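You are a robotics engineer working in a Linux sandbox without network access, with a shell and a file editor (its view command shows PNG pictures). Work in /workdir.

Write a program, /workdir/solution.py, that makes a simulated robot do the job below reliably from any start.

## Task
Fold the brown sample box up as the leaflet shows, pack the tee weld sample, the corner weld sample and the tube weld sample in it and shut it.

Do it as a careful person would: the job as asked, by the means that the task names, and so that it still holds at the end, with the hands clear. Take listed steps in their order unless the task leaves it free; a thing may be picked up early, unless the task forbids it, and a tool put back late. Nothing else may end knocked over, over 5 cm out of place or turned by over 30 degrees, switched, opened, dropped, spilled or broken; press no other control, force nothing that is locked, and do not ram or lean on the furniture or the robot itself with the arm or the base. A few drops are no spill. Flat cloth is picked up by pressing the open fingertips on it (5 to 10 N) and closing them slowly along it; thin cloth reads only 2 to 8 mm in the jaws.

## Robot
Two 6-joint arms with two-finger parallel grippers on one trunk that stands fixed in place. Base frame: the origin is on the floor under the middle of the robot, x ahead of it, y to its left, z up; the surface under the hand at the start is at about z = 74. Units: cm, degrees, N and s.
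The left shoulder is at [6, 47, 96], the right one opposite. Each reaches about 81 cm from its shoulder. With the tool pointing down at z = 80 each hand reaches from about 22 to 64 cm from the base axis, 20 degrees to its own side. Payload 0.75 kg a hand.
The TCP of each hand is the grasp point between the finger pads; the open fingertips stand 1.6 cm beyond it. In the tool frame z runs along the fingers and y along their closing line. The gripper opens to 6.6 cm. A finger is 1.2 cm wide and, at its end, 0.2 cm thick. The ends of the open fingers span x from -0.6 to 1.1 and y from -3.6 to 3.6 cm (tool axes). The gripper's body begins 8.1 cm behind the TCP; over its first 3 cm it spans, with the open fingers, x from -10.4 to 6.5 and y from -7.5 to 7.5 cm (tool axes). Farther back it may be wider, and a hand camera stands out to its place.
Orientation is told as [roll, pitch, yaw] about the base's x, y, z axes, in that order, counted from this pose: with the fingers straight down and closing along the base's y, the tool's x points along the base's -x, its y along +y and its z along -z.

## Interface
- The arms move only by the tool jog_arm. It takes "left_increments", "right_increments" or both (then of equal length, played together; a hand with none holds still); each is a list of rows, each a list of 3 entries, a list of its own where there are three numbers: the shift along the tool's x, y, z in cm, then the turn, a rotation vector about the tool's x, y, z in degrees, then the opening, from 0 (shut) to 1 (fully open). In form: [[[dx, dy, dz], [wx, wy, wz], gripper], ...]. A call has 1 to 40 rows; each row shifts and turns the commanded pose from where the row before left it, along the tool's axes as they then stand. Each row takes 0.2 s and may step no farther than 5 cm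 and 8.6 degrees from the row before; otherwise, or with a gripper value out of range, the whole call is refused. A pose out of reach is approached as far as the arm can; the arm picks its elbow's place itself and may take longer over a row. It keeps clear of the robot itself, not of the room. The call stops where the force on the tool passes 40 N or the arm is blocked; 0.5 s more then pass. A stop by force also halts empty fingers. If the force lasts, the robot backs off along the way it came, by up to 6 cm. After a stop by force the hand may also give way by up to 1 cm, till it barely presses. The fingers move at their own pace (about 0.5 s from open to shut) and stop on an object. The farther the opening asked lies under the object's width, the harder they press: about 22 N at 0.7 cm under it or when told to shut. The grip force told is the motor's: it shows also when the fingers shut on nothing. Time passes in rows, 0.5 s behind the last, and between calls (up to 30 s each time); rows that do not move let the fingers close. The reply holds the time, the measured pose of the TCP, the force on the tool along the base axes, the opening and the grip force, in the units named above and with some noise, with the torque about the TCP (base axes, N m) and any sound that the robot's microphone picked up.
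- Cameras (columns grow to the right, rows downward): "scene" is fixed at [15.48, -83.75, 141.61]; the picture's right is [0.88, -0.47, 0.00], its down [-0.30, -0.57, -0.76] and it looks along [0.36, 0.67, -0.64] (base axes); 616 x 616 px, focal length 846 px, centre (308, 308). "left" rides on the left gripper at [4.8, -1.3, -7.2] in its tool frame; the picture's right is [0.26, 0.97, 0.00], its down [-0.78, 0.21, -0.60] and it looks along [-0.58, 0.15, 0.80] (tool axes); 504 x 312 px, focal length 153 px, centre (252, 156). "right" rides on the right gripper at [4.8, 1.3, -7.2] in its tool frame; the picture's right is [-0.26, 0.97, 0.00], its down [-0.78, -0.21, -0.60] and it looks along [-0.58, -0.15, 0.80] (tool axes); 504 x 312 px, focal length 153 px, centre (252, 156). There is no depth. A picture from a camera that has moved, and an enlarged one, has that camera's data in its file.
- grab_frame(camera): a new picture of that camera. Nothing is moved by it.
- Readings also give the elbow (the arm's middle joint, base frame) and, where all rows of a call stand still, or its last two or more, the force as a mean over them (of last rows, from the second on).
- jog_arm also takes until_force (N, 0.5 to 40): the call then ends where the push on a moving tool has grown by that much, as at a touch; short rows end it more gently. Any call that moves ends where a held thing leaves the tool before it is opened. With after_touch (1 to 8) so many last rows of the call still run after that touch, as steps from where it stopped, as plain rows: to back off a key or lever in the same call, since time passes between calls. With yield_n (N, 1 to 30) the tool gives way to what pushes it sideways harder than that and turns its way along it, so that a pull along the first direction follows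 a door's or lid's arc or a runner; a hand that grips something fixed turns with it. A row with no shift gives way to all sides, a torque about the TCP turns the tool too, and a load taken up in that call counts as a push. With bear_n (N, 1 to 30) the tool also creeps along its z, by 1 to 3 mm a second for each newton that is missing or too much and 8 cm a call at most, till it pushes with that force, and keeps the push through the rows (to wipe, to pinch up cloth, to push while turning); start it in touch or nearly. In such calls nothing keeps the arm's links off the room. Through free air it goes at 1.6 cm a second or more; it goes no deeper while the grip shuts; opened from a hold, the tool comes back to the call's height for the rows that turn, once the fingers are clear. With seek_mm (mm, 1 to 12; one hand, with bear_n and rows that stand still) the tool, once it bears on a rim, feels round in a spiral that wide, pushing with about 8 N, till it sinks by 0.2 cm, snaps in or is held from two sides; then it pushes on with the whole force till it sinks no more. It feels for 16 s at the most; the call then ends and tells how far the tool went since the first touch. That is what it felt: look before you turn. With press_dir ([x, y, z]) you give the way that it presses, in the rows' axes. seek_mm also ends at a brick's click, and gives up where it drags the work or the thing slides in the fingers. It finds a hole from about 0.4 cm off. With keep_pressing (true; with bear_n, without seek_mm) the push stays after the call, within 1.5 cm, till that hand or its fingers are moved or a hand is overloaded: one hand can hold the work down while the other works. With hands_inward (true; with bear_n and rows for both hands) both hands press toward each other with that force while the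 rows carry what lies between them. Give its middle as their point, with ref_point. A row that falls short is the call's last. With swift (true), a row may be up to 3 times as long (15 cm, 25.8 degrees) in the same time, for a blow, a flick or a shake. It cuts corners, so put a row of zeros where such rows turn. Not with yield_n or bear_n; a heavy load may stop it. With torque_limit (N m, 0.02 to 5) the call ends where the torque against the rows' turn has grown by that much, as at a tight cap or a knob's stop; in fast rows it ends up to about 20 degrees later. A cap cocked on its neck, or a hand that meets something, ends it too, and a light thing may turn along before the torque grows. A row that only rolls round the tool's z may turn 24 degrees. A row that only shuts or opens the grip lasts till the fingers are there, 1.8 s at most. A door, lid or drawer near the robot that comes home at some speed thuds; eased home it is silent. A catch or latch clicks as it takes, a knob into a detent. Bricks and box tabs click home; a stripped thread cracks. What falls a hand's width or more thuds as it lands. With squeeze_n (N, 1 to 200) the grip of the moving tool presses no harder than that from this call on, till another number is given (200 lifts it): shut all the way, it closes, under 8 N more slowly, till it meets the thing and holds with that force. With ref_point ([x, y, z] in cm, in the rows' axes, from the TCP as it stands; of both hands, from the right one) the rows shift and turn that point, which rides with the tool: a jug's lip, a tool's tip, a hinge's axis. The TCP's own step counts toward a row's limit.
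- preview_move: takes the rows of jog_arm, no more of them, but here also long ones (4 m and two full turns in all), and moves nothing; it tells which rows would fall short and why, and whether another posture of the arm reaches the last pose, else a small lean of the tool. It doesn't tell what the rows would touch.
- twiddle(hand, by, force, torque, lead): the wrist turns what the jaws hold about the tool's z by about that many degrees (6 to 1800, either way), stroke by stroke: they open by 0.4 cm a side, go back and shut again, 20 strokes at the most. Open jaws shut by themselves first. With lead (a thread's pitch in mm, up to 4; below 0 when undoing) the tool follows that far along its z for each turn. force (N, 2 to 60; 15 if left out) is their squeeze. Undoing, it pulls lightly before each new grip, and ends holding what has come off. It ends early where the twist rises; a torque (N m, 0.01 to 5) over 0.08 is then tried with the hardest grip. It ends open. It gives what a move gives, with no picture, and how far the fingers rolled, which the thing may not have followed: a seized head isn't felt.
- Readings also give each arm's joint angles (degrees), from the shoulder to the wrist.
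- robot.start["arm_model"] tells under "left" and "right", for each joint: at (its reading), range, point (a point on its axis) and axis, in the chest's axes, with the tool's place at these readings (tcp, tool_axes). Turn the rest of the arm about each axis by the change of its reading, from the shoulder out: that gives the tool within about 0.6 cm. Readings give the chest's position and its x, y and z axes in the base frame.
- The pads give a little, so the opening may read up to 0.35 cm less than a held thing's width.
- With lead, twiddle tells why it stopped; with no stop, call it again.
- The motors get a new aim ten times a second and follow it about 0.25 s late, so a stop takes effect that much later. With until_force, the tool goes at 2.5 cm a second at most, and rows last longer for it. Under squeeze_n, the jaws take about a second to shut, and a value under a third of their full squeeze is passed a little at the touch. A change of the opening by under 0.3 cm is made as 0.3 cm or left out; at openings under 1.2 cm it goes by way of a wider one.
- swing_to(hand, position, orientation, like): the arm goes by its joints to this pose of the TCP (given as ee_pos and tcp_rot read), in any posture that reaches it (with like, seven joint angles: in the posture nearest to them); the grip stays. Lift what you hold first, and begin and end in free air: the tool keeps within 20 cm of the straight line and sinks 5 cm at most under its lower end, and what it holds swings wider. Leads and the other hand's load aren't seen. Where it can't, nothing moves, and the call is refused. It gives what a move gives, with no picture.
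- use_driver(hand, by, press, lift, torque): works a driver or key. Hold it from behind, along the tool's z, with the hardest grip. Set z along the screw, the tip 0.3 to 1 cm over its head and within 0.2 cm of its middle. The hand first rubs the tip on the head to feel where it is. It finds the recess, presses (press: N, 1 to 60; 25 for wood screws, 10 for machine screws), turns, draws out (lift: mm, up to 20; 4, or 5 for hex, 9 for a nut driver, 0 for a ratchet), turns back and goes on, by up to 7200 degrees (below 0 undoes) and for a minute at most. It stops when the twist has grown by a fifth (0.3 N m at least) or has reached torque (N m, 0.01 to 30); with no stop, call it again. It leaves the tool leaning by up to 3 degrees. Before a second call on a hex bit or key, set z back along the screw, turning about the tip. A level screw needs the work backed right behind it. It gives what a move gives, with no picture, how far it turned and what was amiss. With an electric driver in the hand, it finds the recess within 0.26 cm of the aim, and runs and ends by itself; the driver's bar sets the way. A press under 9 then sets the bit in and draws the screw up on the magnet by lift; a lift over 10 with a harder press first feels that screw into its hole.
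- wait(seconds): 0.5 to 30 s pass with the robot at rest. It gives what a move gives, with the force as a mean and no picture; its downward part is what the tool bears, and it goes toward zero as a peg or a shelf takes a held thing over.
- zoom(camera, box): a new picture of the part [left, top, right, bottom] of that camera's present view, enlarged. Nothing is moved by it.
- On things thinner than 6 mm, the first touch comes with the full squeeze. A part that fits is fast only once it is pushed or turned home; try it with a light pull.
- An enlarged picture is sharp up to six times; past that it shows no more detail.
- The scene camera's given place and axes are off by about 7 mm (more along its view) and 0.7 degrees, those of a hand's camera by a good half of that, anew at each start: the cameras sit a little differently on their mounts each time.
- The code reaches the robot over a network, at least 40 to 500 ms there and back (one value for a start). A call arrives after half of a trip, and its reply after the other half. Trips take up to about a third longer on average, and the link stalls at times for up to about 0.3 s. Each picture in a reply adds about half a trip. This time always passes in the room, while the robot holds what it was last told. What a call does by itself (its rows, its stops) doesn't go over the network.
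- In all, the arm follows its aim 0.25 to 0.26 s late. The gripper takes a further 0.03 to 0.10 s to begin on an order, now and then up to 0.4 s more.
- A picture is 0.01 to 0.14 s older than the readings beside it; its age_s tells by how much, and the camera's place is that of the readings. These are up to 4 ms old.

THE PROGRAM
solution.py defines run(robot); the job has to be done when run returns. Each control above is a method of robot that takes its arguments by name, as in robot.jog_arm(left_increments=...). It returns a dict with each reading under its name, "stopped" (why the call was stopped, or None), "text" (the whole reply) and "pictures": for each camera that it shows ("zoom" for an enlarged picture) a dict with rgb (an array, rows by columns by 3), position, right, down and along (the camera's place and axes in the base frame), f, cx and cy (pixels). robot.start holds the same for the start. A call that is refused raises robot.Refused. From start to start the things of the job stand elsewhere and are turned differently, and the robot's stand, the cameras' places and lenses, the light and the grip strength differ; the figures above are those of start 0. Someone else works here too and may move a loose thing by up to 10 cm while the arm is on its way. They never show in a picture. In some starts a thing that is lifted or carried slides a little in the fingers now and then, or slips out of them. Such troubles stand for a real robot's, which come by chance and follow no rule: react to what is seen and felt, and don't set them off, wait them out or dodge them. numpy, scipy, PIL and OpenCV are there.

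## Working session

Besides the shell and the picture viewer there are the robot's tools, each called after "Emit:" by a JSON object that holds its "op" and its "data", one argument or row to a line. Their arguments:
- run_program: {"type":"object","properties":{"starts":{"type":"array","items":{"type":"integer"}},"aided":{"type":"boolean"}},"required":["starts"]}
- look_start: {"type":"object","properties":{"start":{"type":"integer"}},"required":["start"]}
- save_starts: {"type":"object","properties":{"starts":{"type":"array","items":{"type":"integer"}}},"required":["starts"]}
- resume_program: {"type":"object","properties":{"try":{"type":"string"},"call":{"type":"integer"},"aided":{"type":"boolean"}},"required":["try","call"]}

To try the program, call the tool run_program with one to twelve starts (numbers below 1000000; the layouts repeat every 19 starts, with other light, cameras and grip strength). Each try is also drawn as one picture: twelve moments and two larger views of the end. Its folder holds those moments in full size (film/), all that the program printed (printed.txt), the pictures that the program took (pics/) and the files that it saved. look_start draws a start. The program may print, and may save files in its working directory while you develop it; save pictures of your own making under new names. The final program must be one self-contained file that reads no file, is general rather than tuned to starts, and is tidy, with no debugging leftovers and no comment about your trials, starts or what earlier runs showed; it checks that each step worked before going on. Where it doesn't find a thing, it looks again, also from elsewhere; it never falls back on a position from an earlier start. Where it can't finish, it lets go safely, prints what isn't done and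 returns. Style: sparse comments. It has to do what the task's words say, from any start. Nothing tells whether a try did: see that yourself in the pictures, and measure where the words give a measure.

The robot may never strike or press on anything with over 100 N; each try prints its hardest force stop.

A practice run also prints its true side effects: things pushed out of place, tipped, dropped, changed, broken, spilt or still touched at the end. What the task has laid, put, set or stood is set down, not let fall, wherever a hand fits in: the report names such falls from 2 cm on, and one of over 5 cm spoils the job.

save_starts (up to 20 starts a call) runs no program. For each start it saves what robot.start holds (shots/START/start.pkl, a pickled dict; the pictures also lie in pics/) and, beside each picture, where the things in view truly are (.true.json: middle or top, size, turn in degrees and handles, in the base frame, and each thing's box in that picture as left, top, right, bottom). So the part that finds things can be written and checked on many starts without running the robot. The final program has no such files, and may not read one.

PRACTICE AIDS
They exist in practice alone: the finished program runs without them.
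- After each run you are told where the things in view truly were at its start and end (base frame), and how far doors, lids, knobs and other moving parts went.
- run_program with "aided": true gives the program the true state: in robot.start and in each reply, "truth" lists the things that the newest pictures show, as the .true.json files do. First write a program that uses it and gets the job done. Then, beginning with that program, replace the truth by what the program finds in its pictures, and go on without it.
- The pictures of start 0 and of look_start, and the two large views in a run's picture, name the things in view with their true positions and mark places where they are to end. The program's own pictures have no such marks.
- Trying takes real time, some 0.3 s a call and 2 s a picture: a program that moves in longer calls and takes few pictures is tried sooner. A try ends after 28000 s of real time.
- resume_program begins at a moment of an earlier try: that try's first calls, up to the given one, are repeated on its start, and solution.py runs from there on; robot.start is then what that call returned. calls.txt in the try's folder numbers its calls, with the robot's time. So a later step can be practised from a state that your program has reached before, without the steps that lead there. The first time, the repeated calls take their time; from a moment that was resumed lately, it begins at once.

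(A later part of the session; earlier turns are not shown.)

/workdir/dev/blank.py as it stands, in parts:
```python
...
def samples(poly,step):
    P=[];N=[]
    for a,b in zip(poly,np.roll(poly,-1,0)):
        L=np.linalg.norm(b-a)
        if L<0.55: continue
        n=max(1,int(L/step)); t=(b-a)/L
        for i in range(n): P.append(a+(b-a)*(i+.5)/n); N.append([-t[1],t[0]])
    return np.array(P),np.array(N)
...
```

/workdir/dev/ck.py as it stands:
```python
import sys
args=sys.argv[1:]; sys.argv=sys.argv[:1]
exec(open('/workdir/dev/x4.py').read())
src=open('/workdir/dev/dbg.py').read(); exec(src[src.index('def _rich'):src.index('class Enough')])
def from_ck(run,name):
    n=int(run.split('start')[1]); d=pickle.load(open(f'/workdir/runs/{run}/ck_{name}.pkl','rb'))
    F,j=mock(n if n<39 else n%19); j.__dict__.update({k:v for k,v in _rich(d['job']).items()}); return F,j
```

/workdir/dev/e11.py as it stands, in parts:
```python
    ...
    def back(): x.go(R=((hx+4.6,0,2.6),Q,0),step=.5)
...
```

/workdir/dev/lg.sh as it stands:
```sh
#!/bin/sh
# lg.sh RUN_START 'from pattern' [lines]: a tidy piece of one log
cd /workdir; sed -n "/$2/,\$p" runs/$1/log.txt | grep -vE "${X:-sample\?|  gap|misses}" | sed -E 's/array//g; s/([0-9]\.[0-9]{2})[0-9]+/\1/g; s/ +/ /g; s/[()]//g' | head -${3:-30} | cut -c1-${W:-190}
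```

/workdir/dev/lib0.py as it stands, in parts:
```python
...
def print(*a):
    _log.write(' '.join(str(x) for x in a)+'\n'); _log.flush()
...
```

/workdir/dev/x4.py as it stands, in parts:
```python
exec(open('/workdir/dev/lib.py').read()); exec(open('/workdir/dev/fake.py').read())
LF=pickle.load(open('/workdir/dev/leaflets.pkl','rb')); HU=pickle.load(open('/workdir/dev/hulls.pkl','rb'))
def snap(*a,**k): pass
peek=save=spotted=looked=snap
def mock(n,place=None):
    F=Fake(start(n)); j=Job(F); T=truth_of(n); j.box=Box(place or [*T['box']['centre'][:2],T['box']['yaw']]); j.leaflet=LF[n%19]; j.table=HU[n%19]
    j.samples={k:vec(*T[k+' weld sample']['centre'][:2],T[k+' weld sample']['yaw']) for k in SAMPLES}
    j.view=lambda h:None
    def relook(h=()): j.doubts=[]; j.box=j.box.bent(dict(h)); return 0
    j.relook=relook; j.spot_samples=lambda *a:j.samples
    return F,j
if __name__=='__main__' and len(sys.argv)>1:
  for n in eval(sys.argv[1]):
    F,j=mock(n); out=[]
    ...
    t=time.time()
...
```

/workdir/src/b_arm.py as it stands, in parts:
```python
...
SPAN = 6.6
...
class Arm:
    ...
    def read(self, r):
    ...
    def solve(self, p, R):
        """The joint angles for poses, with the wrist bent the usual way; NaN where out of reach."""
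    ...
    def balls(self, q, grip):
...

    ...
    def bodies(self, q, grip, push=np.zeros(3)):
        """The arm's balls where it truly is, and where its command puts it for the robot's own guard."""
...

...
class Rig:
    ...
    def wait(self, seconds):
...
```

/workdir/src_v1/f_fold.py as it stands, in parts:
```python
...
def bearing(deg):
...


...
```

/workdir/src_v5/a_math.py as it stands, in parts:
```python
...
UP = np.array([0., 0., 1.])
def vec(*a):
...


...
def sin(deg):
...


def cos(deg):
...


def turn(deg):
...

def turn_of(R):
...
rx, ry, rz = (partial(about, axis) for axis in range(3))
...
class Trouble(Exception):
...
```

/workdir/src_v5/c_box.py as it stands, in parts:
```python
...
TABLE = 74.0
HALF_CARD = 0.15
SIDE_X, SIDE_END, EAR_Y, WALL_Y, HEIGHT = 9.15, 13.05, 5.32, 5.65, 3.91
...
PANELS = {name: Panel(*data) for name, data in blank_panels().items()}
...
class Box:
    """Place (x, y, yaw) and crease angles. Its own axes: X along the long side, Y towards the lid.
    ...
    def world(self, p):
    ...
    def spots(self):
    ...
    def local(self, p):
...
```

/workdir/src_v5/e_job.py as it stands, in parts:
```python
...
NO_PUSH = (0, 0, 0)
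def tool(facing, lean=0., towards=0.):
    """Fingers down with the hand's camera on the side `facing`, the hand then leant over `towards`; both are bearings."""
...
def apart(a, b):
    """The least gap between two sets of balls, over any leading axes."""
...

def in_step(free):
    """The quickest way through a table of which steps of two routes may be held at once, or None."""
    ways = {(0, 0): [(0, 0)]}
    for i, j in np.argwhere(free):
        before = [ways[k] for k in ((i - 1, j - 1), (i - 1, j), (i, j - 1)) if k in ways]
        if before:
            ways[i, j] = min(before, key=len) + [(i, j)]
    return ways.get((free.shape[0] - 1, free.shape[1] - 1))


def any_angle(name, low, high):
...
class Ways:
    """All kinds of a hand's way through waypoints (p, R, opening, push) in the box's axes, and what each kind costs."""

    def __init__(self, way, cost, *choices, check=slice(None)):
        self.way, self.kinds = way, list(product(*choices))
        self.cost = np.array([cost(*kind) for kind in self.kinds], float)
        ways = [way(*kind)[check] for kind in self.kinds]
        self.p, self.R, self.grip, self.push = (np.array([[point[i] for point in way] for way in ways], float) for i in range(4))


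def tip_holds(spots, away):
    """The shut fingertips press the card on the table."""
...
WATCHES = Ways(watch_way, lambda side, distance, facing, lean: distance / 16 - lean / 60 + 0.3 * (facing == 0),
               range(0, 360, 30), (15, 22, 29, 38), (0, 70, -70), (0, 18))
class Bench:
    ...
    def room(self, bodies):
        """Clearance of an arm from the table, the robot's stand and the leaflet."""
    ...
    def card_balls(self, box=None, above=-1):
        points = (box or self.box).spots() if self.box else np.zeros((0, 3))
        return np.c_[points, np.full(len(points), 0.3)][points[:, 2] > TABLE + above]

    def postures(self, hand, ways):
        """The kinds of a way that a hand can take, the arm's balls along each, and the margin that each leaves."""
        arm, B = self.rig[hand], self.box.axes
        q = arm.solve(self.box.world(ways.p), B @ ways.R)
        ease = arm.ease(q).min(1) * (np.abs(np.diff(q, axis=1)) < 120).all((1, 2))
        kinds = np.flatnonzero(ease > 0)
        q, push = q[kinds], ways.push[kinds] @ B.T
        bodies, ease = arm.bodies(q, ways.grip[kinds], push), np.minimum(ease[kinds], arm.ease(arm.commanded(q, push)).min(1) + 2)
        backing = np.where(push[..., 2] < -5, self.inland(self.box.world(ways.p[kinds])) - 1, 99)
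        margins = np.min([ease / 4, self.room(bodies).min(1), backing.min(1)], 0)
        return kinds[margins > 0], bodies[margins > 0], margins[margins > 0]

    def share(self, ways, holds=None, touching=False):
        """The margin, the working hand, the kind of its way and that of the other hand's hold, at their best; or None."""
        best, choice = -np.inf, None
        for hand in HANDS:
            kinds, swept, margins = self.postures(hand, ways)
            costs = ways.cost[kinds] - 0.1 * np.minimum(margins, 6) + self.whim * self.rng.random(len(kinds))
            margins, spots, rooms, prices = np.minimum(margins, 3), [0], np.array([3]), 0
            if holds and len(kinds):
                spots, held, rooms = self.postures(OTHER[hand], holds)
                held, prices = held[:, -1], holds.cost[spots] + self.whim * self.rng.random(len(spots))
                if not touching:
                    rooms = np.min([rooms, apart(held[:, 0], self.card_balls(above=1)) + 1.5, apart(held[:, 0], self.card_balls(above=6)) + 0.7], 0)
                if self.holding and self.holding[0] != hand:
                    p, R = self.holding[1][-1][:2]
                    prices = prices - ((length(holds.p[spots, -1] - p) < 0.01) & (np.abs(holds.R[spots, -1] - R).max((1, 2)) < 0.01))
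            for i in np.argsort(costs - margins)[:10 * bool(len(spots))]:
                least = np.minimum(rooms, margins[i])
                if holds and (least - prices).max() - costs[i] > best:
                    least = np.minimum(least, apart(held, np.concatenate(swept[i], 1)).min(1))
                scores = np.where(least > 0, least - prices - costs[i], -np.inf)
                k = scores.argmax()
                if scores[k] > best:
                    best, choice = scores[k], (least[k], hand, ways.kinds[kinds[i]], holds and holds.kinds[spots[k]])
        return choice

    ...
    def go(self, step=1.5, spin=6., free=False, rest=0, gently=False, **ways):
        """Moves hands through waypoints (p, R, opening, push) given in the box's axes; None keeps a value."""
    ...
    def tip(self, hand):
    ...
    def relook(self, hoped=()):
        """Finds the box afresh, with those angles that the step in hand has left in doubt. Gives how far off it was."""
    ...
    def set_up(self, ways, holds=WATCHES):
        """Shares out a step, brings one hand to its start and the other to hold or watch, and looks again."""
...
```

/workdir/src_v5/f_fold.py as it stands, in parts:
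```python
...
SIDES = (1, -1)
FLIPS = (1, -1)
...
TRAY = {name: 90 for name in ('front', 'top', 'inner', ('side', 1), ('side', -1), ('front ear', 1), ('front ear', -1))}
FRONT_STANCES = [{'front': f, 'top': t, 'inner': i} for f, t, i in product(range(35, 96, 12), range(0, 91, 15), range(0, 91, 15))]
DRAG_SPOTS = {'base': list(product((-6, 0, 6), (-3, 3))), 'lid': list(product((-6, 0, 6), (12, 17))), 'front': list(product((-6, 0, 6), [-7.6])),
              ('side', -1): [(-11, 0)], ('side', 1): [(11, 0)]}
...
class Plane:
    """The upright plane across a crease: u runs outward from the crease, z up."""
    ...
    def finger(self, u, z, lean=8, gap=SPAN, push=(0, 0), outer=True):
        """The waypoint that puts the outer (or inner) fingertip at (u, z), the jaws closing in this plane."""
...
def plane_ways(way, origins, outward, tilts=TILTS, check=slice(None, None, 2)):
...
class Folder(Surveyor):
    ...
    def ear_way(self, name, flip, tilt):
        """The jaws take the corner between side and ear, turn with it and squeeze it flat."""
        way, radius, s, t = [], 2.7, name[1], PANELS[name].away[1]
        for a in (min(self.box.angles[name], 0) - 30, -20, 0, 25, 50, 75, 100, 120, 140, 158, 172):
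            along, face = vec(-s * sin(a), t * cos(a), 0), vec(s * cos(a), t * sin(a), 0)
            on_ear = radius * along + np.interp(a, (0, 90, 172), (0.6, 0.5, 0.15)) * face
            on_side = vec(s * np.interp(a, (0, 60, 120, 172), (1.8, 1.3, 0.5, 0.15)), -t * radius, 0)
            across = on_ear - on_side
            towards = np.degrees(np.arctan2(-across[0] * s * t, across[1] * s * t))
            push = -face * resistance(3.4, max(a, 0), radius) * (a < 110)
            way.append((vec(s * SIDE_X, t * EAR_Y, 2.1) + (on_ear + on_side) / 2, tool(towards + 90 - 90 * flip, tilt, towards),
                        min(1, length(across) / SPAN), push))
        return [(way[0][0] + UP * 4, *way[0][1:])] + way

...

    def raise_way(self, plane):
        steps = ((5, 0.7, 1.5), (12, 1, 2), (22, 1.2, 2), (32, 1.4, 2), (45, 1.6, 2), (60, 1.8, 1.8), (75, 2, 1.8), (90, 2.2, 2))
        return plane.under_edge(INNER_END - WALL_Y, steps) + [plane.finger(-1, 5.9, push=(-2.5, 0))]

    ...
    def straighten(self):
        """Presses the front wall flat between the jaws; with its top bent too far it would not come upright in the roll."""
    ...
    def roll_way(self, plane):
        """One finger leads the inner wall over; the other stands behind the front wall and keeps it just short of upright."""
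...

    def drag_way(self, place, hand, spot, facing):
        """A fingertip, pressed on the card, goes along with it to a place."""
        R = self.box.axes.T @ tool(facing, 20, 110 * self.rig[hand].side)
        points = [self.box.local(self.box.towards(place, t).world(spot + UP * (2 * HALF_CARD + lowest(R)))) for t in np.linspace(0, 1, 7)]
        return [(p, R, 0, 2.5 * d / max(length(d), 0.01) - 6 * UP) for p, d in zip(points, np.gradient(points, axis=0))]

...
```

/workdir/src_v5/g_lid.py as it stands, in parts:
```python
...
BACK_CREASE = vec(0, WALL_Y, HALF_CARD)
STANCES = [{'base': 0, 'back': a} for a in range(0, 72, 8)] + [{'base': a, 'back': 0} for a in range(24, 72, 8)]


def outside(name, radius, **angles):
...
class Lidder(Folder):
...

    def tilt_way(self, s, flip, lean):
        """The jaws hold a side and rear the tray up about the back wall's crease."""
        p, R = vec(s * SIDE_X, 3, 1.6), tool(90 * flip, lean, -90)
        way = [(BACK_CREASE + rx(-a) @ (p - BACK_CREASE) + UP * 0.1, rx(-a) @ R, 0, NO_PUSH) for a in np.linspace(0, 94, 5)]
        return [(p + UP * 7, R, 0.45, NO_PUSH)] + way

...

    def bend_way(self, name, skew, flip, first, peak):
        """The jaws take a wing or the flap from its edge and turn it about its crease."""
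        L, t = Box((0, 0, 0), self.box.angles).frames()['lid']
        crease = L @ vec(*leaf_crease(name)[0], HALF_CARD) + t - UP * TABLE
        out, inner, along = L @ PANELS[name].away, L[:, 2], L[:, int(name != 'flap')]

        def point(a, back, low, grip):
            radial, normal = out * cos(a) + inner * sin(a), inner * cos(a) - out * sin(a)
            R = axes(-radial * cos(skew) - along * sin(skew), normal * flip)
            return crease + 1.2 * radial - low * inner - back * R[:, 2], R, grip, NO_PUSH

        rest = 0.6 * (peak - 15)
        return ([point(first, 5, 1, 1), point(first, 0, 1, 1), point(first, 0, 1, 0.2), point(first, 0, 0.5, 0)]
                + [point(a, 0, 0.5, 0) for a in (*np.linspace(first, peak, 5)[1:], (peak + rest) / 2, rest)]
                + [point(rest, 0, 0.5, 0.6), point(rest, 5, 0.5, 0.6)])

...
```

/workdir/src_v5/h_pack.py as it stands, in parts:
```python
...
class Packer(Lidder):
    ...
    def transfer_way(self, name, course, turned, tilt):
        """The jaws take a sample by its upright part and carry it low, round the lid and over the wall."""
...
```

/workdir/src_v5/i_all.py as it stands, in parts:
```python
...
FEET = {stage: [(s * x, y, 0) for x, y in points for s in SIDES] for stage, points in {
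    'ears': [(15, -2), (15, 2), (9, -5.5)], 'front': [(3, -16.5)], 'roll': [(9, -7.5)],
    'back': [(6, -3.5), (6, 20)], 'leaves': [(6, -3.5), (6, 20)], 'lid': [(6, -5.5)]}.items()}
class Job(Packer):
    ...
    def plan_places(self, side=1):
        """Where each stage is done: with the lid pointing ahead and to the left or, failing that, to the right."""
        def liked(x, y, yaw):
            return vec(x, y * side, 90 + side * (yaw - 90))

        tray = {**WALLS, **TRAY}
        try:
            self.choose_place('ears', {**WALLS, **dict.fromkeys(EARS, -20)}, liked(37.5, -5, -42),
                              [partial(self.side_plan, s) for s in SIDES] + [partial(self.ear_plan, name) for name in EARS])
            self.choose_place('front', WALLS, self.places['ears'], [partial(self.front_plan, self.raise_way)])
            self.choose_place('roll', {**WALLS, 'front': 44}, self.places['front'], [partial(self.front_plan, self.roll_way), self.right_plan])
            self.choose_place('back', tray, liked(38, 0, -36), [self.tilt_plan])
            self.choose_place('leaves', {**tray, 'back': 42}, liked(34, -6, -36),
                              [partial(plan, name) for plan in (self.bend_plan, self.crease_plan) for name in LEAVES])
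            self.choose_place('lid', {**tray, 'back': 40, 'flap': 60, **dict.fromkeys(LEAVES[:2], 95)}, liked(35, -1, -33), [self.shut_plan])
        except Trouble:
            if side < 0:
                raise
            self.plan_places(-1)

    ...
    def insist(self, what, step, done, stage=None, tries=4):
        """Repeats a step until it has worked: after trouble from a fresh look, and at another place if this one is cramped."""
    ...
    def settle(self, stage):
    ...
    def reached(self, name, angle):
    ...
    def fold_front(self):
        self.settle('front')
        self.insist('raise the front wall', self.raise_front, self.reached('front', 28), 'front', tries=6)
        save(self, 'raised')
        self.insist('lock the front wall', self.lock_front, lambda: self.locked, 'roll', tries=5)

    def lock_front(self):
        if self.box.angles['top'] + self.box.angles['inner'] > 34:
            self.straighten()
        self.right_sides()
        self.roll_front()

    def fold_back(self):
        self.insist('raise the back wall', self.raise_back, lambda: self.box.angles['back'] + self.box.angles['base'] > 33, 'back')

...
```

View /tmp/m.png

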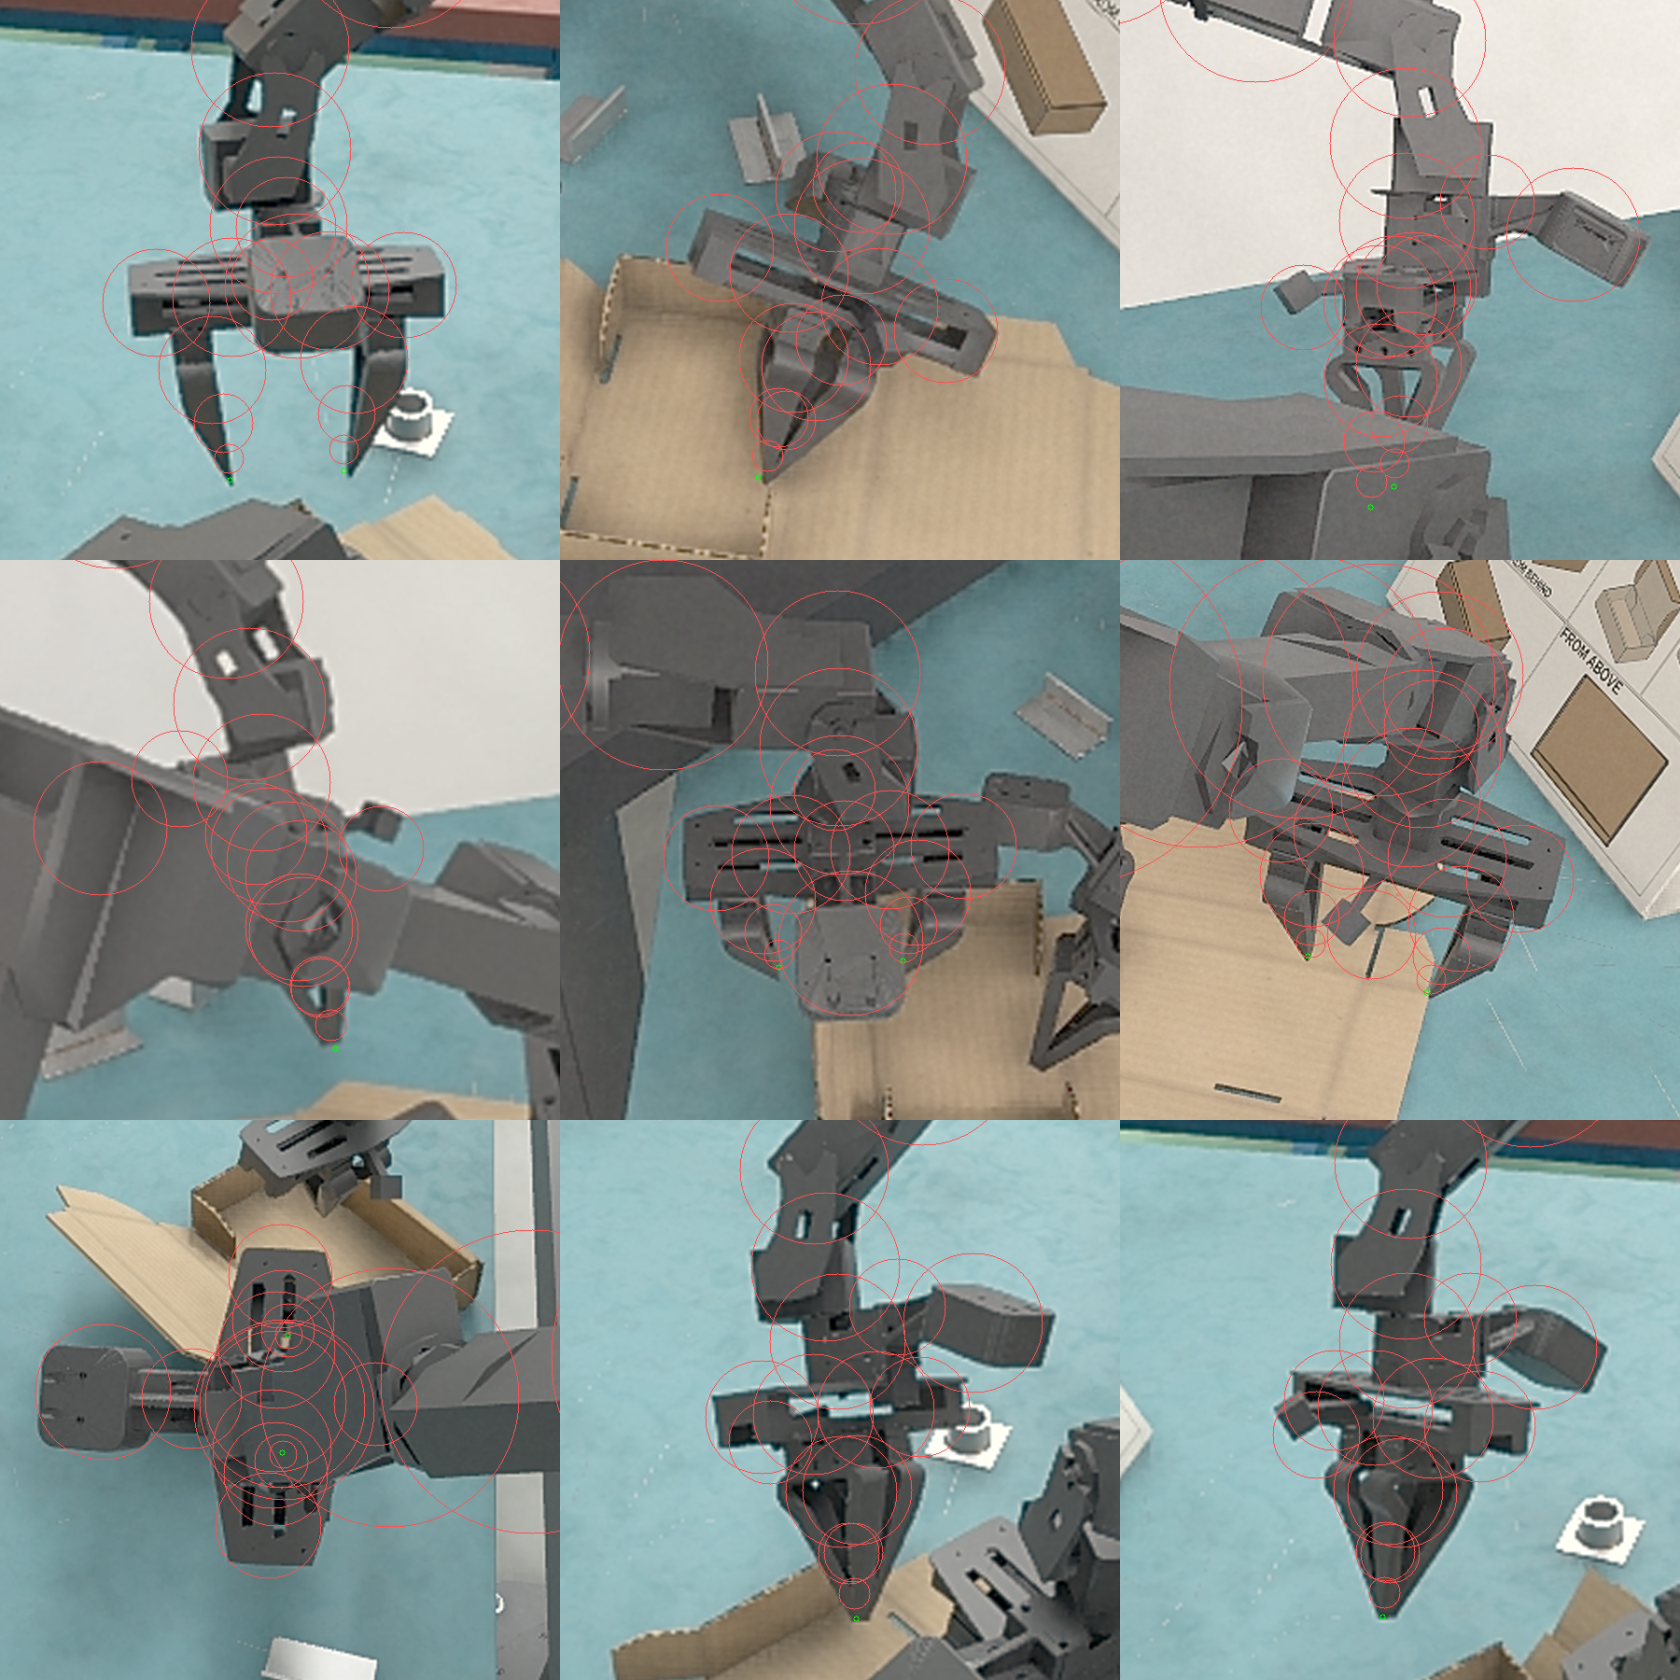

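```bash
cd /workdir; cat > /tmp/b.py <<'E'
exec(open('/workdir/dev/ck.py').read())
for run,place,pl,hold in (('094_start29',(43.6,4.1,-72.2),(2,1,-10),((2,4),40,60,225)),('094_start20',(43.9,2,-42.5),(2,-1,10),((-2,4),40,0,315))):
    F,j=from_ck(run,'raised'); j.box=Box(place,j.box.angles); B=j.box.axes
    way=j.roll_way(Plane((pl[0],-WALL_Y),-90,*pl[1:])); h=tip_holds([hold[0]],90).way(*hold)[-1]
    bl=lambda hand,w:j.rig[hand].balls(j.rig[hand].solve(j.box.world(w[0]),B@w[1]),w[2])
    print(run,np.array([apart(bl('right',w),bl('left',h)) for w in way]))
E
python3 /tmp/b.py; X='sample\?|misses' W=250 dev/lg.sh 094_start26 'CHECKPOINT fold_leaves' 24
```

```text
094_start29 [12.67 12.41 11.1   8.12  5.07  4.1   3.81  3.76  3.32  2.32  1.54  1.31  1.24  1.31  1.31]
094_start20 [16.72 15.92 14.46 11.75  8.02  6.86  6.54  6.24  4.61  2.66  0.9  -0.22 -0.32  0.29  0.29]
CHECKPOINT fold_leaves #422 t=594 real 533
STEP set the tray down 0
share 3.0, 'right', 0, 180, 10, 45, 120, 15, 70, 18
 look #426 t=598 354/6 rbe=114/92 bw=34/38 lw=103/97 rw=101/98 fl=71/63 base=35 [ 33.2 -7.8 -42.2] err[ 0.1 -0.9 -1.2] TILT 38
 look #430 t=603 273/5 rbe=114/92 bw=40/39 lw=104/97 rw=102/98 fl=70/63 [ 32.9 -8.1 -42.2] err[ 0.7 -0.2 -1.2]
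STEP bring the box within reach 0
share 3.0, 'right', 0, -1, 0, 120, 15, 70, 18
 look #434 t=605 352/3 rbe=114/92 bw=40/39 lw=104/97 rw=101 fl=69/63 [ 32.9 -8.1 -42.1] err[ 0.7 -0.2 -1.1]
 look #440 t=614 415/6 rbe=114/92 bw=39 lw=104/97 rw=100/98 fl=69/63 [ 35. -0.8 -33.6] err[ 0.8 -0.1 -0.6]
CHECKPOINT carried #440 t=614 real 551
STEP pack the tee sample 0
transfer tee 'left', -5, 0.3, 270, [13.8, 24, 13.8, 7, 9, 0.5], 0, -28, 0
 spotted #444 t=620 tee [35. 27.4 -2. ] err[ 1. -0.2 -1. ]
 gap 0.22
 gap 0.22
 SOUND heard: thud
 gap 0.22
 gap 0.22
 spotted #454 t=641 tee [31.7 2.5 56. ] err[ 0.9 -0.2 179. ]
STEP pack the corner sample 0
transfer corner 'left', 1.00, 25.65, -110.44, [], 0, -20, 9
 spotted #458 t=648 corner [ 63.3 20.5 216. ] err[ 1.1 -0.5 359. ]
 gap 0.22
 gap 0.22
```

```bash
cd /workdir; cat > /tmp/b.py <<'E'
exec(open('/workdir/dev/ck.py').read())
F,j=from_ck('094_start26','carried'); print(j.box.place,j.samples); j.samples['tee']=vec(35,27.4,-2)
kind=(((-5,0.3,270),[(13.8,24),(13.8,7),(9,0.5)]),0,(-28,0))
way=j.transfer_way('tee',*kind); a=j.rig['left']; B=j.box.axes; card=j.card_balls(above=1)
for w0,w1 in zip(way[2:-1],way[3:]):
  for t in (0,0.33,0.67):
    p=w0[0]+(w1[0]-w0[0])*t; R=w0[1]@turn(turn_of(w0[1].T@w1[1])*t); b=a.balls(a.solve(j.box.world(p),B@R),0)
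    g=np.array([apart(x[None],card) for x in b]); print(p,g.min().round(1),g.argmin(),'load',apart(np.array([[*j.box.world(p),3.6]]),card).round(1),a.solve(j.box.world(p),B@R).round())
E
python3 /tmp/b.py; grep -n -B3 -A3 thud runs/094_start26/calls.txt | cut -c1-200 | head; sed -n 444,452p runs/094_start26/calls.txt | cut -c1-160
```

```text
[ 34.98  -0.83 -33.55] {'tube': array([ 45.1, -27.2,  20. ]), 'tee': array([35. , 27.3, -2. ]), 'corner': array([ 63.3,  20.5, 216. ])}
[-15.58  23.53   3.88] 2.3 6 load 7.1 [-27.  34.  99. -12.  73. 161.]
[-13.53  23.57   3.88] 2.9 6 load 6.0 [-26.  36.  95. -15.  74. 156.]
[-11.41  23.6    3.88] 3.8 6 load 5.2 [-25.  38.  91. -17.  75. 150.]
[-9.36 23.63  3.88] 4.7 6 load 4.9 [-24.  40.  87. -20.  75. 145.]
[-7.3  23.67  3.88] 5.5 6 load 4.8 [-24.  41.  84. -22.  74. 139.]
[-5.19 23.7   3.88] 6.2 2 load 4.9 [-23.  43.  80. -24.  74. 133.]
[-3.13 23.73  3.88] 6.4 2 load 4.9 [-23.  45.  77. -26.  73. 127.]
[-1.08 23.76  3.88] 6.6 12 load 4.9 [-23.  46.  74. -28.  71. 120.]
[ 1.04 23.8   3.88] 6.6 12 load 4.9 [-23.  48.  71. -29.  70. 114.]
[ 3.09 23.83  3.88] 6.6 12 load 5.0 [-23.  50.  67. -30.  68. 107.]
[ 5.15 23.86  3.88] 6.5 5 load 5.0 [-23.  51.  64. -31.  66. 100.]
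[ 7.26 23.9   3.88] 6.4 5 load 5.0 [-24.  53.  60. -31.  64.  92.]
[ 9.32 23.93  3.88] 5.9 8 load 5.1 [-25.  55.  56. -30.  62.  84.]
[10.8  23.38  3.88] 4.6 8 load 4.9 [-26.  56.  55. -29.  59.  75.]
[12.32 22.81  3.88] 3.2 8 load 4.9 [-27.  57.  53. -27.  56.  66.]
[13.8  22.26  3.88] 1.8 8 load 5.3 [-29.  58.  50. -24.  53.  56.]
[13.8  20.2   4.61] -0.5 8 load 3.7 [-32.  55.  55. -21.  48.  46.]
[13.8  18.09  5.36] 0.0 8 load 2.4 [-35.  53.  58. -16.  44.  33.]
[13.8  16.03  6.08] 0.5 11 load 1.5 [-38.  52.  59.  -9.  42.  19.]
[13.8  13.98  6.08] -1.7 11 load 1.2 [-42.  52.  59.  -2.  42.   4.]
[13.8  11.86  6.08] 0.7 2 load 1.2 [-45.  53.  56.   5.  43. -11.]
[13.8   9.81  6.08] 1.2 6 load 1.5 [-49.  55.  53.  12.  46. -24.]
[13.13  7.98  6.08] 1.4 6 load 1.0 [-52.  56.  51.  17.  50. -37.]
[12.44  6.09  6.08] 3.2 2 load 0.3 [-55.  58.  47.  21.  55. -48.]
[11.77  4.25  6.08] 2.7 0 load -0.6 [-57.  61.  40.  24.  61. -57.]
[10.34  3.01  6.08] 2.1 0 load -1.5 [-60.  62.  39.  26.  66. -66.]
[8.87 1.72 6.08] 2.1 0 load -1.7 [-62.  64.  35.  27.  72. -75.]
[7.45 0.48 6.08] 2.7 0 load -1.2 [-64.  66.  30.  28.  79. -82.]
[5.39 0.45 6.08] 4.1 0 load 0.4 [-65.  64.  35.  28.  80. -90.]
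[3.28 0.42 6.08] 4.6 4 load 1.2 [-67.  61.  40.  28.  82. -99.]
[1.22 0.39 6.08] 4.5 4 load 1.9 [ -68.   60.   43.   27.   84. -107.]
[-0.83  0.36  6.08] 4.5 4 load 1.8 [ -68.   58.   47.   26.   86. -115.]
[-2.95  0.33  6.08] 4.4 4 load 1.8 [ -69.   56.   50.   24.   88. -122.]
[-5.    0.3   6.08] 4.1 0 load 0.7 [ -70.   54.   53.   22.   90. -130.]
[-5.    0.3   4.43] 3.2 4 load 0.3 [ -70.   56.   54.   22.   88. -130.]
[-5.    0.3   2.73] 2.1 5 load 0.3 [ -70.   58.   54.   22.   86. -131.]
444 619.8 s grab_frame
445 622.5 s jog_arm
446 623.9 s jog_arm
447 625.1 s jog_arm
448 633.7 s jog_arm
449 635.2 s jog_arm
450 636.6 s jog_arm
451 637.6 s jog_arm
452 640.0 s jog_arm
```

```bash
cd /workdir; grep -l "has moved" runs/*/log.txt; grep -h "has moved" runs/*/log.txt | sort | uniq -c; grep -h "survey" runs/09*/log.txt runs/087*/log.txt | grep -v CHECK | awk '{print $3}' | sort -n | tail -5; cat runs/094_start26/printed.txt | head; grep -h -c "search\|not to be found" runs/09*/log.txt | tr '\n' ' '; cat dev/fake.py | head -70
```

```text
0.0
0.0
0.0
0.01
0.04
0 0 0 0 0 0 0 0 0 0 0 0 0 0 0 0 0 0 0 0 # kinematic stand-in for the robot: checks paths offline
class Fake:
    class Refused(Exception): pass
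    verbose=False
    def __init__(s,S):
        s.start=S; s.arms={h:Arm(h,S) for h in HANDS}; s.cmd={h:a.told for h,a in s.arms.items()}; s.q={h:a.q for h,a in s.arms.items()}; s.g={h:1. for h in HANDS}; s.clock=0; s.log=[]
    def reply(s):
        r=dict(s.start,clock=round(s.clock,1),stopped=None,text='')
        for h,a in s.arms.items():
            p,R=s.cmd[h]; q=s.q[h]; k=-a.side
            r[h+'_ee_pos']=list(p); r[h+'_tcp_rot']=Rotation.from_matrix(R@DOWN.T).as_euler('xyz',degrees=True); r[h+'_joint angles']=[k*q[0],q[1],0,q[2],k*q[3],q[4],k*q[5]]; r[h+'_finger_gap']=6.6*s.g[h]; r[h+'_grip_force']=0
        return r
    def jog_arm(s,**kw):
        rows={h:kw[h+'_increments'] for h in HANDS if h+'_increments' in kw}; n=len(next(iter(rows.values()))); assert all(len(r)==n for r in rows.values()) and 0<n<=40
        for i in range(n):
            for h in rows:
                d,w,g=rows[h][i]; k=3 if kw.get('swift') else 1; assert np.linalg.norm(d)<=5*k and np.linalg.norm(w)<=8.6*k and 0<=g<=1,(d,w,g)
                p,R=s.cmd[h]; s.cmd[h]=(p+R@d,R@turn(w)); s.g[h]=g; a=s.arms[h]; q=a.ik(s.cmd[h][0]+s.cmd[h][1]@TIP,s.cmd[h][1],s.q[h]); assert q is not None; s.q[h]=q
                if a.ease(q)<2 and s.verbose: print('  EASE',h,q.round(0),s.cmd[h][0].round(0),kw.get('swift'))
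            B={h:s.arms[h].balls(s.q[h],s.g[h]) for h in HANDS}
            s.log.append((s.clock+.2*i,apart(*B.values()),*[s.arms[h].ease(s.q[h]) for h in HANDS],*[(B[h][6:,2]-B[h][6:,3]).min()-74 for h in HANDS]))
        s.clock+=.2*n+.7; return s.reply()
    def grab_frame(s,camera): return s.reply()
    def zoom(s,**k): return s.reply()
    def wait(s,seconds): s.clock+=seconds; return s.reply()
    def report(s,tag=''):
        if s.log: L=np.array(s.log); print(f'{tag:14s} t={s.clock:.0f} apart/easeL/easeR/lowL/lowR',L.min(0)[1:].round(1)); s.log=[]
```

```bash
cd /workdir
cat > /tmp/p.py <<'E'
exec(open('/workdir/dev/p.py').read())
s=open('/workdir/src/f_fold.py').read()
a=s.index('    def raise_way(self, plane):'); b=s.index('    def drag_way(')
new='''    def tilt_way(self, name, s, flip, lean):
        """The jaws hold a side and rear the base up about the crease of the front or back wall."""
        t, crease = PANELS[name].away[1], PANELS[name].pivot
        p, R = vec(s * SIDE_X, 3 * t, 1.6), tool(90 * flip, lean, -90 * t)
        way = [(crease + A @ (p - crease) + UP * 0.1, A @ R, 0, NO_PUSH) for A in rx(-t * TILT_STEPS)]
        return [(p + UP * 7, R, 0.45, NO_PUSH)] + way

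    def tilt_plan(self, name):
        crease, card = PANELS[name].pivot, self.box.local(self.box.spots())
        card = card[card @ PANELS[name].away < 0] - crease
        return Ways(partial(self.tilt_way, name), lambda s, flip, lean: abs(lean - 35) / 20, SIDES, FLIPS, (50, 40, 35, 30, 20),
                    card=crease + card @ rx(PANELS[name].away[1] * np.r_[0, TILT_STEPS])), WATCHES

    def raise_wall(self, name):
        """Creases the front or back wall against the table; it comes up when the base is set down again."""
        hand, *kind = self.set_up(*self.tilt_plan(name))
        way, self.doubts = self.tilt_way(name, *kind), [STANCES if name == 'back' else any_angle(name, 0, 72)]
        self.go(**{hand: (*way[1][:2], 0.45)}, free=True)
        self.go(**{hand: way[1]}, rest=4)
        self.go(**{hand: way[2:]}, spin=4)
        peek(self, 'peak')
        self.rig.wait(10)
        self.go(**{hand: way[-2:0:-1]}, step=1.2, spin=4, rest=2)
        self.go(**{hand: [(None, None, 0.45), (), (), (), (way[1][0] + UP * 8,)]})
        self.relook({name: 44})

    def roll_way(self, plane):
        """One finger leads the inner wall over and down, the other keeps the front wall upright. A wall that is bent already is stood up first."""
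        def lead(front, bent, push):
            top = min(0.85 * bent, 90)
            u, z = (HEIGHT * bearing(front) + 0.68 * bearing(front + top) + 2.5 * bearing(front + bent) + HALF_CARD * bearing(front + bent - 90))[:2]
            lean = np.interp(bent, (55, 75, 90, 110, 135), (42, 34, 23, 7, -3))
            gap = (HALF_CARD - u * sin(front) + z * cos(front)) / sin(front + lean) + np.interp(bent, (35, 55), (1.5, 0.3))
            return plane.finger(u, z + HALF_CARD, lean, gap, push, outer=False)

        front, bent = self.box.angles['front'], self.box.angles['top'] + self.box.angles['inner']
        if bent < 48:
            way = [lead(front - 12, bent, (0, 0)), lead(70, max(bent, 12), (-0.7, 0)), lead(90, max(bent, 35), (-1.5, -0.5))]
        else:
            way = [plane.finger(3.4 * cos(a) + HALF_CARD, 3.4 * sin(a), 48, SPAN, (-force, 0)) for a, force in ((front - 15, 0), (70, 2), (90, 4))]
        way += [lead(90, max(a, min(bent + 10, 110)), push) for a, push in (
            (55, (-2, -1.5)), (75, (-1.5, -3)), (90, (-1.5, -4)), (110, (-1.5, -5)), (125, (-1.5, -6)), (140, (-1.5, -6)), (155, (-1.5, -5)), (168, (-1.5, -3)))]
        p, R, grip, _ = way[0]
        return [(p - R[:, 2] * 4 + UP * 2, R, grip, NO_PUSH)] + way + [plane.finger(-0.85, 1.2 + plane.floor, -4, 0.9, push, outer=False) for push in ((-1.5, 0), (0, -30))]

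    def roll_plan(self):
        return (plane_ways(self.roll_way, [(x, -WALL_Y) for x in (0, -3, 3)], -90, check=[0, 1, 3, 5, 7, 9, 11, 13]),
                tip_holds([(-2, 4), (2, 4), (-5, 3), (5, 3)], 90))

    def roll_front(self):
        """Rolls the front wall over the ears, pinches it and presses the tabs into their slots."""
        hand, plane = self.set_up(*self.roll_plan())
        way = self.roll_way(plane)[:-1]
        self.doubts = [FRONT_STANCES]
        self.go(**{hand: way[1]}, free=True)
        self.go(**{hand: way[2:4]}, step=0.5, spin=4)
        peek(self, 'up', self.tip(hand) - way[3][0])
        self.go(**{hand: way[4:7]}, step=0.5, spin=4)
        peek(self, 'over', self.tip(hand) - way[6][0])
        self.go(**{hand: way[7:10]}, step=0.3, spin=4)
        peek(self, 'half', self.tip(hand) - way[9][0], self.rig[hand].gap - way[9][2] * SPAN)
        self.go(**{hand: way[10:-1]}, step=0.25, spin=4)
        peek(self, 'down', self.tip(hand) - way[-2][0], self.rig[hand].gap - way[-2][2] * SPAN)
        if self.tip(hand)[2] - way[-2][0][2] > 1.2:
            raise Trouble('the inner wall does not go down')
        self.rig.heard = ''
        self.go(**{hand: [way[-1], (None, None, 0)]}, step=0.15, rest=1)
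        peek(self, 'closed', self.rig[hand].gap)
        for force in (20, 28, 30, 30):
            if self.rig.heard.count('click') < 2:
                self.go(**{hand: (None, None, None, (0, 0, -force))}, rest=5)
        p = self.tip(hand)
        self.go(**{hand: [(p, None, None, NO_PUSH), (None, None, 0.5), (p + UP * 7,)]})
        if 'click' in self.rig.heard:
            self.box, self.locked, self.doubts = self.box.bent(TRAY), list(TRAY), []
        else:
            self.rig.wait(8)
        self.relook()

'''
s=s[:a]+new+s[b:]
s=s.replace("DRAG_SPOTS = {","STANCES = [{'base': 0, 'back': a} for a in range(0, 72, 8)] + [{'base': a, 'back': 0} for a in range(24, 72, 8)]\nTILT_STEPS = np.linspace(0, 94, 5)\nDRAG_SPOTS = {",1)
s=s.replace("100, 120, 140, 158, 172):","100, 120, 138, 152, 172 if t > 0 else 162):")
open('/workdir/src/f_fold.py','w').write(s)
s=open('/workdir/src/g_lid.py').read()
a=s.index('    def tilt_way('); b=s.index('    def bend_way(')
s=s[:a]+s[b:]
s=s.replace("STANCES = [{'base': 0, 'back': a} for a in range(0, 72, 8)] + [{'base': a, 'back': 0} for a in range(24, 72, 8)]\n","")
open('/workdir/src/g_lid.py','w').write(s)
sub('e_job.py','''    """All kinds of a hand's way through waypoints (p, R, opening, push) in the box's axes, and what each kind costs."""

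    def __init__(self, way, cost, *choices, check=slice(None)):
        self.way, self.kinds = way, list(product(*choices))
        self.cost = np.array([cost(*kind) for kind in self.kinds], float)
        ways = [way(*kind)[check] for kind in self.kinds]
        self.p, self.R, self.grip, self.push = (np.array([[point[i] for point in way] for way in ways], float) for i in range(4))''',
'''    """All kinds of a hand's way through waypoints (p, R, opening, push) in the box's axes, and what each kind costs.
    check picks the waypoints to try for room; card gives, for each of them, points of card that go along."""

    def __init__(self, way, cost, *choices, check=slice(None), card=np.zeros((1, 0, 3))):
        self.way, self.kinds, self.card = way, list(product(*choices)), card
        self.cost = np.array([cost(*kind) for kind in self.kinds], float)
        ways = [way(*kind) for kind in self.kinds]
        self.p, self.R, self.grip, self.push = (np.array([[point[i] for point in way] for way in ways], float)[:, check] for i in range(4))''')
sub('e_job.py','''def in_step(free):''','''def as_balls(points, radius=0.3):
    return np.concatenate([points, np.full((*points.shape[:-1], 1), radius)], -1)


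def in_step(free):''')
sub('e_job.py','''        return np.c_[points, np.full(len(points), 0.3)][points[:, 2] > TABLE + above]''','''        return as_balls(points[points[:, 2] > TABLE + above])''')
sub('e_job.py','''        margins = np.min([ease / 4, self.room(bodies).min(1), backing.min(1)], 0)''','''        beside = apart(bodies[:, :, 0, 6:], as_balls(self.box.world(ways.card)))
        margins = np.min([ease / 4, self.room(bodies).min(1), backing.min(1), beside.min(1)], 0)''')
sub('e_job.py','''                if not touching:
                    rooms = np.min([rooms, apart(held[:, 0], self.card_balls(above=1)) + 1.5, apart(held[:, 0], self.card_balls(above=6)) + 0.7], 0)''',
'''                if not touching:
                    rooms = np.min([rooms] + [apart(held[:, 0], card) + spare for card, spare in (
                        (self.card_balls(above=1), 1.5), (self.card_balls(above=6), 0.7), (as_balls(self.box.world(ways.card.reshape(-1, 3))), -3))], 0)''')
sub('i_all.py',"'front': [(3, -16.5)], 'roll': [(9, -7.5)],","'front': [(9, -8.5)], 'roll': [(9, -7.5)],")
sub('i_all.py',"[partial(self.front_plan, self.raise_way)])","[partial(self.tilt_plan, 'front')])")
sub('i_all.py',"[partial(self.front_plan, self.roll_way), self.right_plan])","[self.roll_plan, self.right_plan])")
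sub('i_all.py',"[self.tilt_plan])","[partial(self.tilt_plan, 'back')])")
sub('i_all.py',"""        self.settle('front')
        self.insist('raise the front wall', self.raise_front, self.reached('front', 28), 'front', tries=6)""","""        self.insist('raise the front wall', partial(self.raise_wall, 'front'), self.reached('front', 28), 'front')""")
sub('i_all.py',"""        if self.box.angles['top'] + self.box.angles['inner'] > 34:
            self.straighten()
""","")
sub('i_all.py',"self.insist('raise the back wall', self.raise_back, lambda","self.insist('raise the back wall', partial(self.raise_wall, 'back'), lambda")
E
python3 /tmp/p.py; cat > /tmp/c.py <<'E'
import sys
args=sys.argv[1:]; sys.argv=sys.argv[:1]
exec(open('/workdir/dev/x4.py').read())
for n in eval(args[0]):
    F,j=mock(n); out=[]
    def note(*a): out.append(f'{a[1]} {a[2][1]} m{a[2][0]:.1f} {time.time()-t:.0f}s' if a[2][1] is not None else 'NONE')
    t=time.time()
    try: j.plan_places()
    except Trouble: pass
    print(n,*out,flush=True)
E
(python3 /tmp/c.py "range(0,19,2)" > /tmp/c0.txt & python3 /tmp/c.py "range(1,19,2)" > /tmp/c1.txt; wait); cat /tmp/c0.txt /tmp/c1.txt | sort -n | sed -E 's/ +/ /g; s/\[ /[/g; s/\. / /g'
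```

```text
0 ears [37.5 -8 -42 ] m1.6 2s front [33 -15.5 -18 ] m0.2 11s roll [37.5 -14 -18 ] m1.3 12s back [38 0 -36.] m1.6 12s leaves [32.5 -6 -42 ] m1.6 14s lid [35 -1 -33.] m2.0 14s
1 ears [39 -8 -42.] m1.5 3s front [43.5 1 -54 ] m0.1 6s roll [43.5 1 -48 ] m1.7 7s back [38 0 -36.] m1.6 7s leaves [32.5 -6 -48 ] m1.4 9s lid [35 -1 -33.] m2.0 9s
2 ears [37.5 -8 -42 ] m1.6 2s front [43.5 1 -54 ] m0.0 6s roll [43.5 1 -48 ] m1.7 6s back [38 0 -36.] m1.6 7s leaves [32.5 -6 -42 ] m1.6 7s lid [35 -1 -33.] m2.0 8s
3 ears [37.5 -8 -42 ] m1.6 2s front [43.5 1 -54 ] m0.0 6s roll [43.5 1 -48 ] m1.7 6s back [38 0 -36.] m1.6 7s leaves [32.5 -6 -42 ] m1.6 8s lid [35 -1 -33.] m2.0 8s
4 ears [37.5 -8 -42 ] m1.6 2s front [43.5 1 -54 ] m0.0 6s roll [43.5 1 -48 ] m1.7 6s back [38 0 -36.] m1.6 6s leaves [32.5 -6 -42 ] m1.6 7s lid [35 -1 -33.] m2.0 7s
5 ears [37.5 -8 -42 ] m1.6 2s front [43.5 1 -54 ] m0.0 6s roll [43.5 1 -48 ] m1.7 6s back [38 0 -36.] m1.6 7s leaves [32.5 -6 -42 ] m1.6 7s lid [35 -1 -33.] m2.0 7s
6 ears [39 -8 -42.] m1.5 2s front [43.5 1 -54 ] m0.1 6s roll [43.5 1 -48 ] m1.7 6s back [38 0 -36.] m1.6 7s leaves [32.5 -6 -48 ] m1.4 8s lid [35 -1 -33.] m2.0 8s
7 ears [39 -8 -42.] m1.5 1s front [43.5 1 -54 ] m0.1 7s roll [43.5 1 -48 ] m1.7 7s back [38 0 -36.] m1.6 8s leaves [32.5 -6 -42 ] m1.6 9s lid [35 -1 -33.] m2.0 9s
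8 ears [37.5 -8 -42 ] m1.6 2s front [43.5 -2 -60 ] m-0.1 5s roll [45 -3.5 -54 ] m1.5 6s back [38 0 -36.] m1.6 7s leaves [32.5 -6 -42 ] m1.6 8s lid [35 -1 -33.] m2.0 8s
9 ears [36 -5 -36.] m0.9 5s front [33 -15.5 -18 ] m0.1 11s roll [37.5 -14 -18 ] m1.3 11s back [38 0 -36.] m1.6 12s leaves [32.5 -6 -42 ] m1.6 13s lid [35 -1 -33.] m2.0 13s
10 ears [36 10 -42.] m-1.0 3s front [34.5 16 -54 ] m0.8 5s roll [40.5 4 -42 ] m-0.2 10s back [38 0 -36.] m1.6 11s leaves [37 6 -12.] m-0.2 14s lid [38 2 -39.] m1.3 14s
11 ears [39 -8 -42.] m1.5 2s front [43.5 1 -54 ] m0.1 5s roll [43.5 1 -48 ] m1.7 5s back [38 0 -36.] m1.6 6s leaves [35.5 -7.5 -48 ] m1.3 8s lid [35 -1 -33.] m2.0 8s
12 ears [37.5 -8 -42 ] m1.6 2s front [33 -15.5 -18 ] m0.2 9s roll [37.5 -14 -18 ] m1.3 10s back [38 0 -36.] m1.6 10s leaves [32.5 -6 -42 ] m1.6 11s lid [35 -1 -33.] m2.0 11s
13 ears [37.5 -8 -42 ] m1.6 1s front [37.5 -17 -24 ] m0.1 7s roll [37.5 -14 -30 ] m1.5 7s back [38 0 -36.] m1.6 8s leaves [32.5 -6 -42 ] m1.6 9s lid [35 -1 -33.] m2.0 9s
14 ears [39 -8 -42.] m1.5 1s front [43.5 1 -54 ] m0.1 7s roll [43.5 1 -48 ] m1.7 7s back [38 0 -36.] m1.6 7s leaves [32.5 -6 -42 ] m1.6 9s lid [35 -1 -33.] m2.0 9s
15 ears [37.5 -8 -42 ] m1.6 1s front [37.5 -17 -24 ] m0.1 6s roll [37.5 -14 -30 ] m1.5 6s back [38 0 -36.] m1.6 7s leaves [32.5 -6 -42 ] m1.6 8s lid [35 -1 -33.] m2.0 8s
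16 ears [37.5 -8 -42 ] m1.6 2s front [33 -15.5 -18 ] m0.2 10s roll [37.5 -14 -18 ] m1.3 11s back [38 0 -36.] m1.6 11s leaves [32.5 -6 -42 ] m1.6 13s lid [35 -1 -33.] m2.0 13s
17 ears [39 -6.5 -42 ] m0.8 7s front [43.5 1 -54 ] m0.3 10s roll [43.5 1 -48 ] m1.7 11s back [38 0 -36.] m1.6 11s leaves [35.5 -7.5 -48 ] m1.3 12s lid [36.5 -1 -33 ] m1.8 12s
18 ears [37.5 -8 -42 ] m1.6 1s front [43.5 1 -54 ] m0.0 5s roll [43.5 1 -48 ] m1.7 6s back [38 0 -36.] m1.6 6s leaves [32.5 -6 -42 ] m1.6 7s lid [35 -1 -33.] m2.0 7s
```

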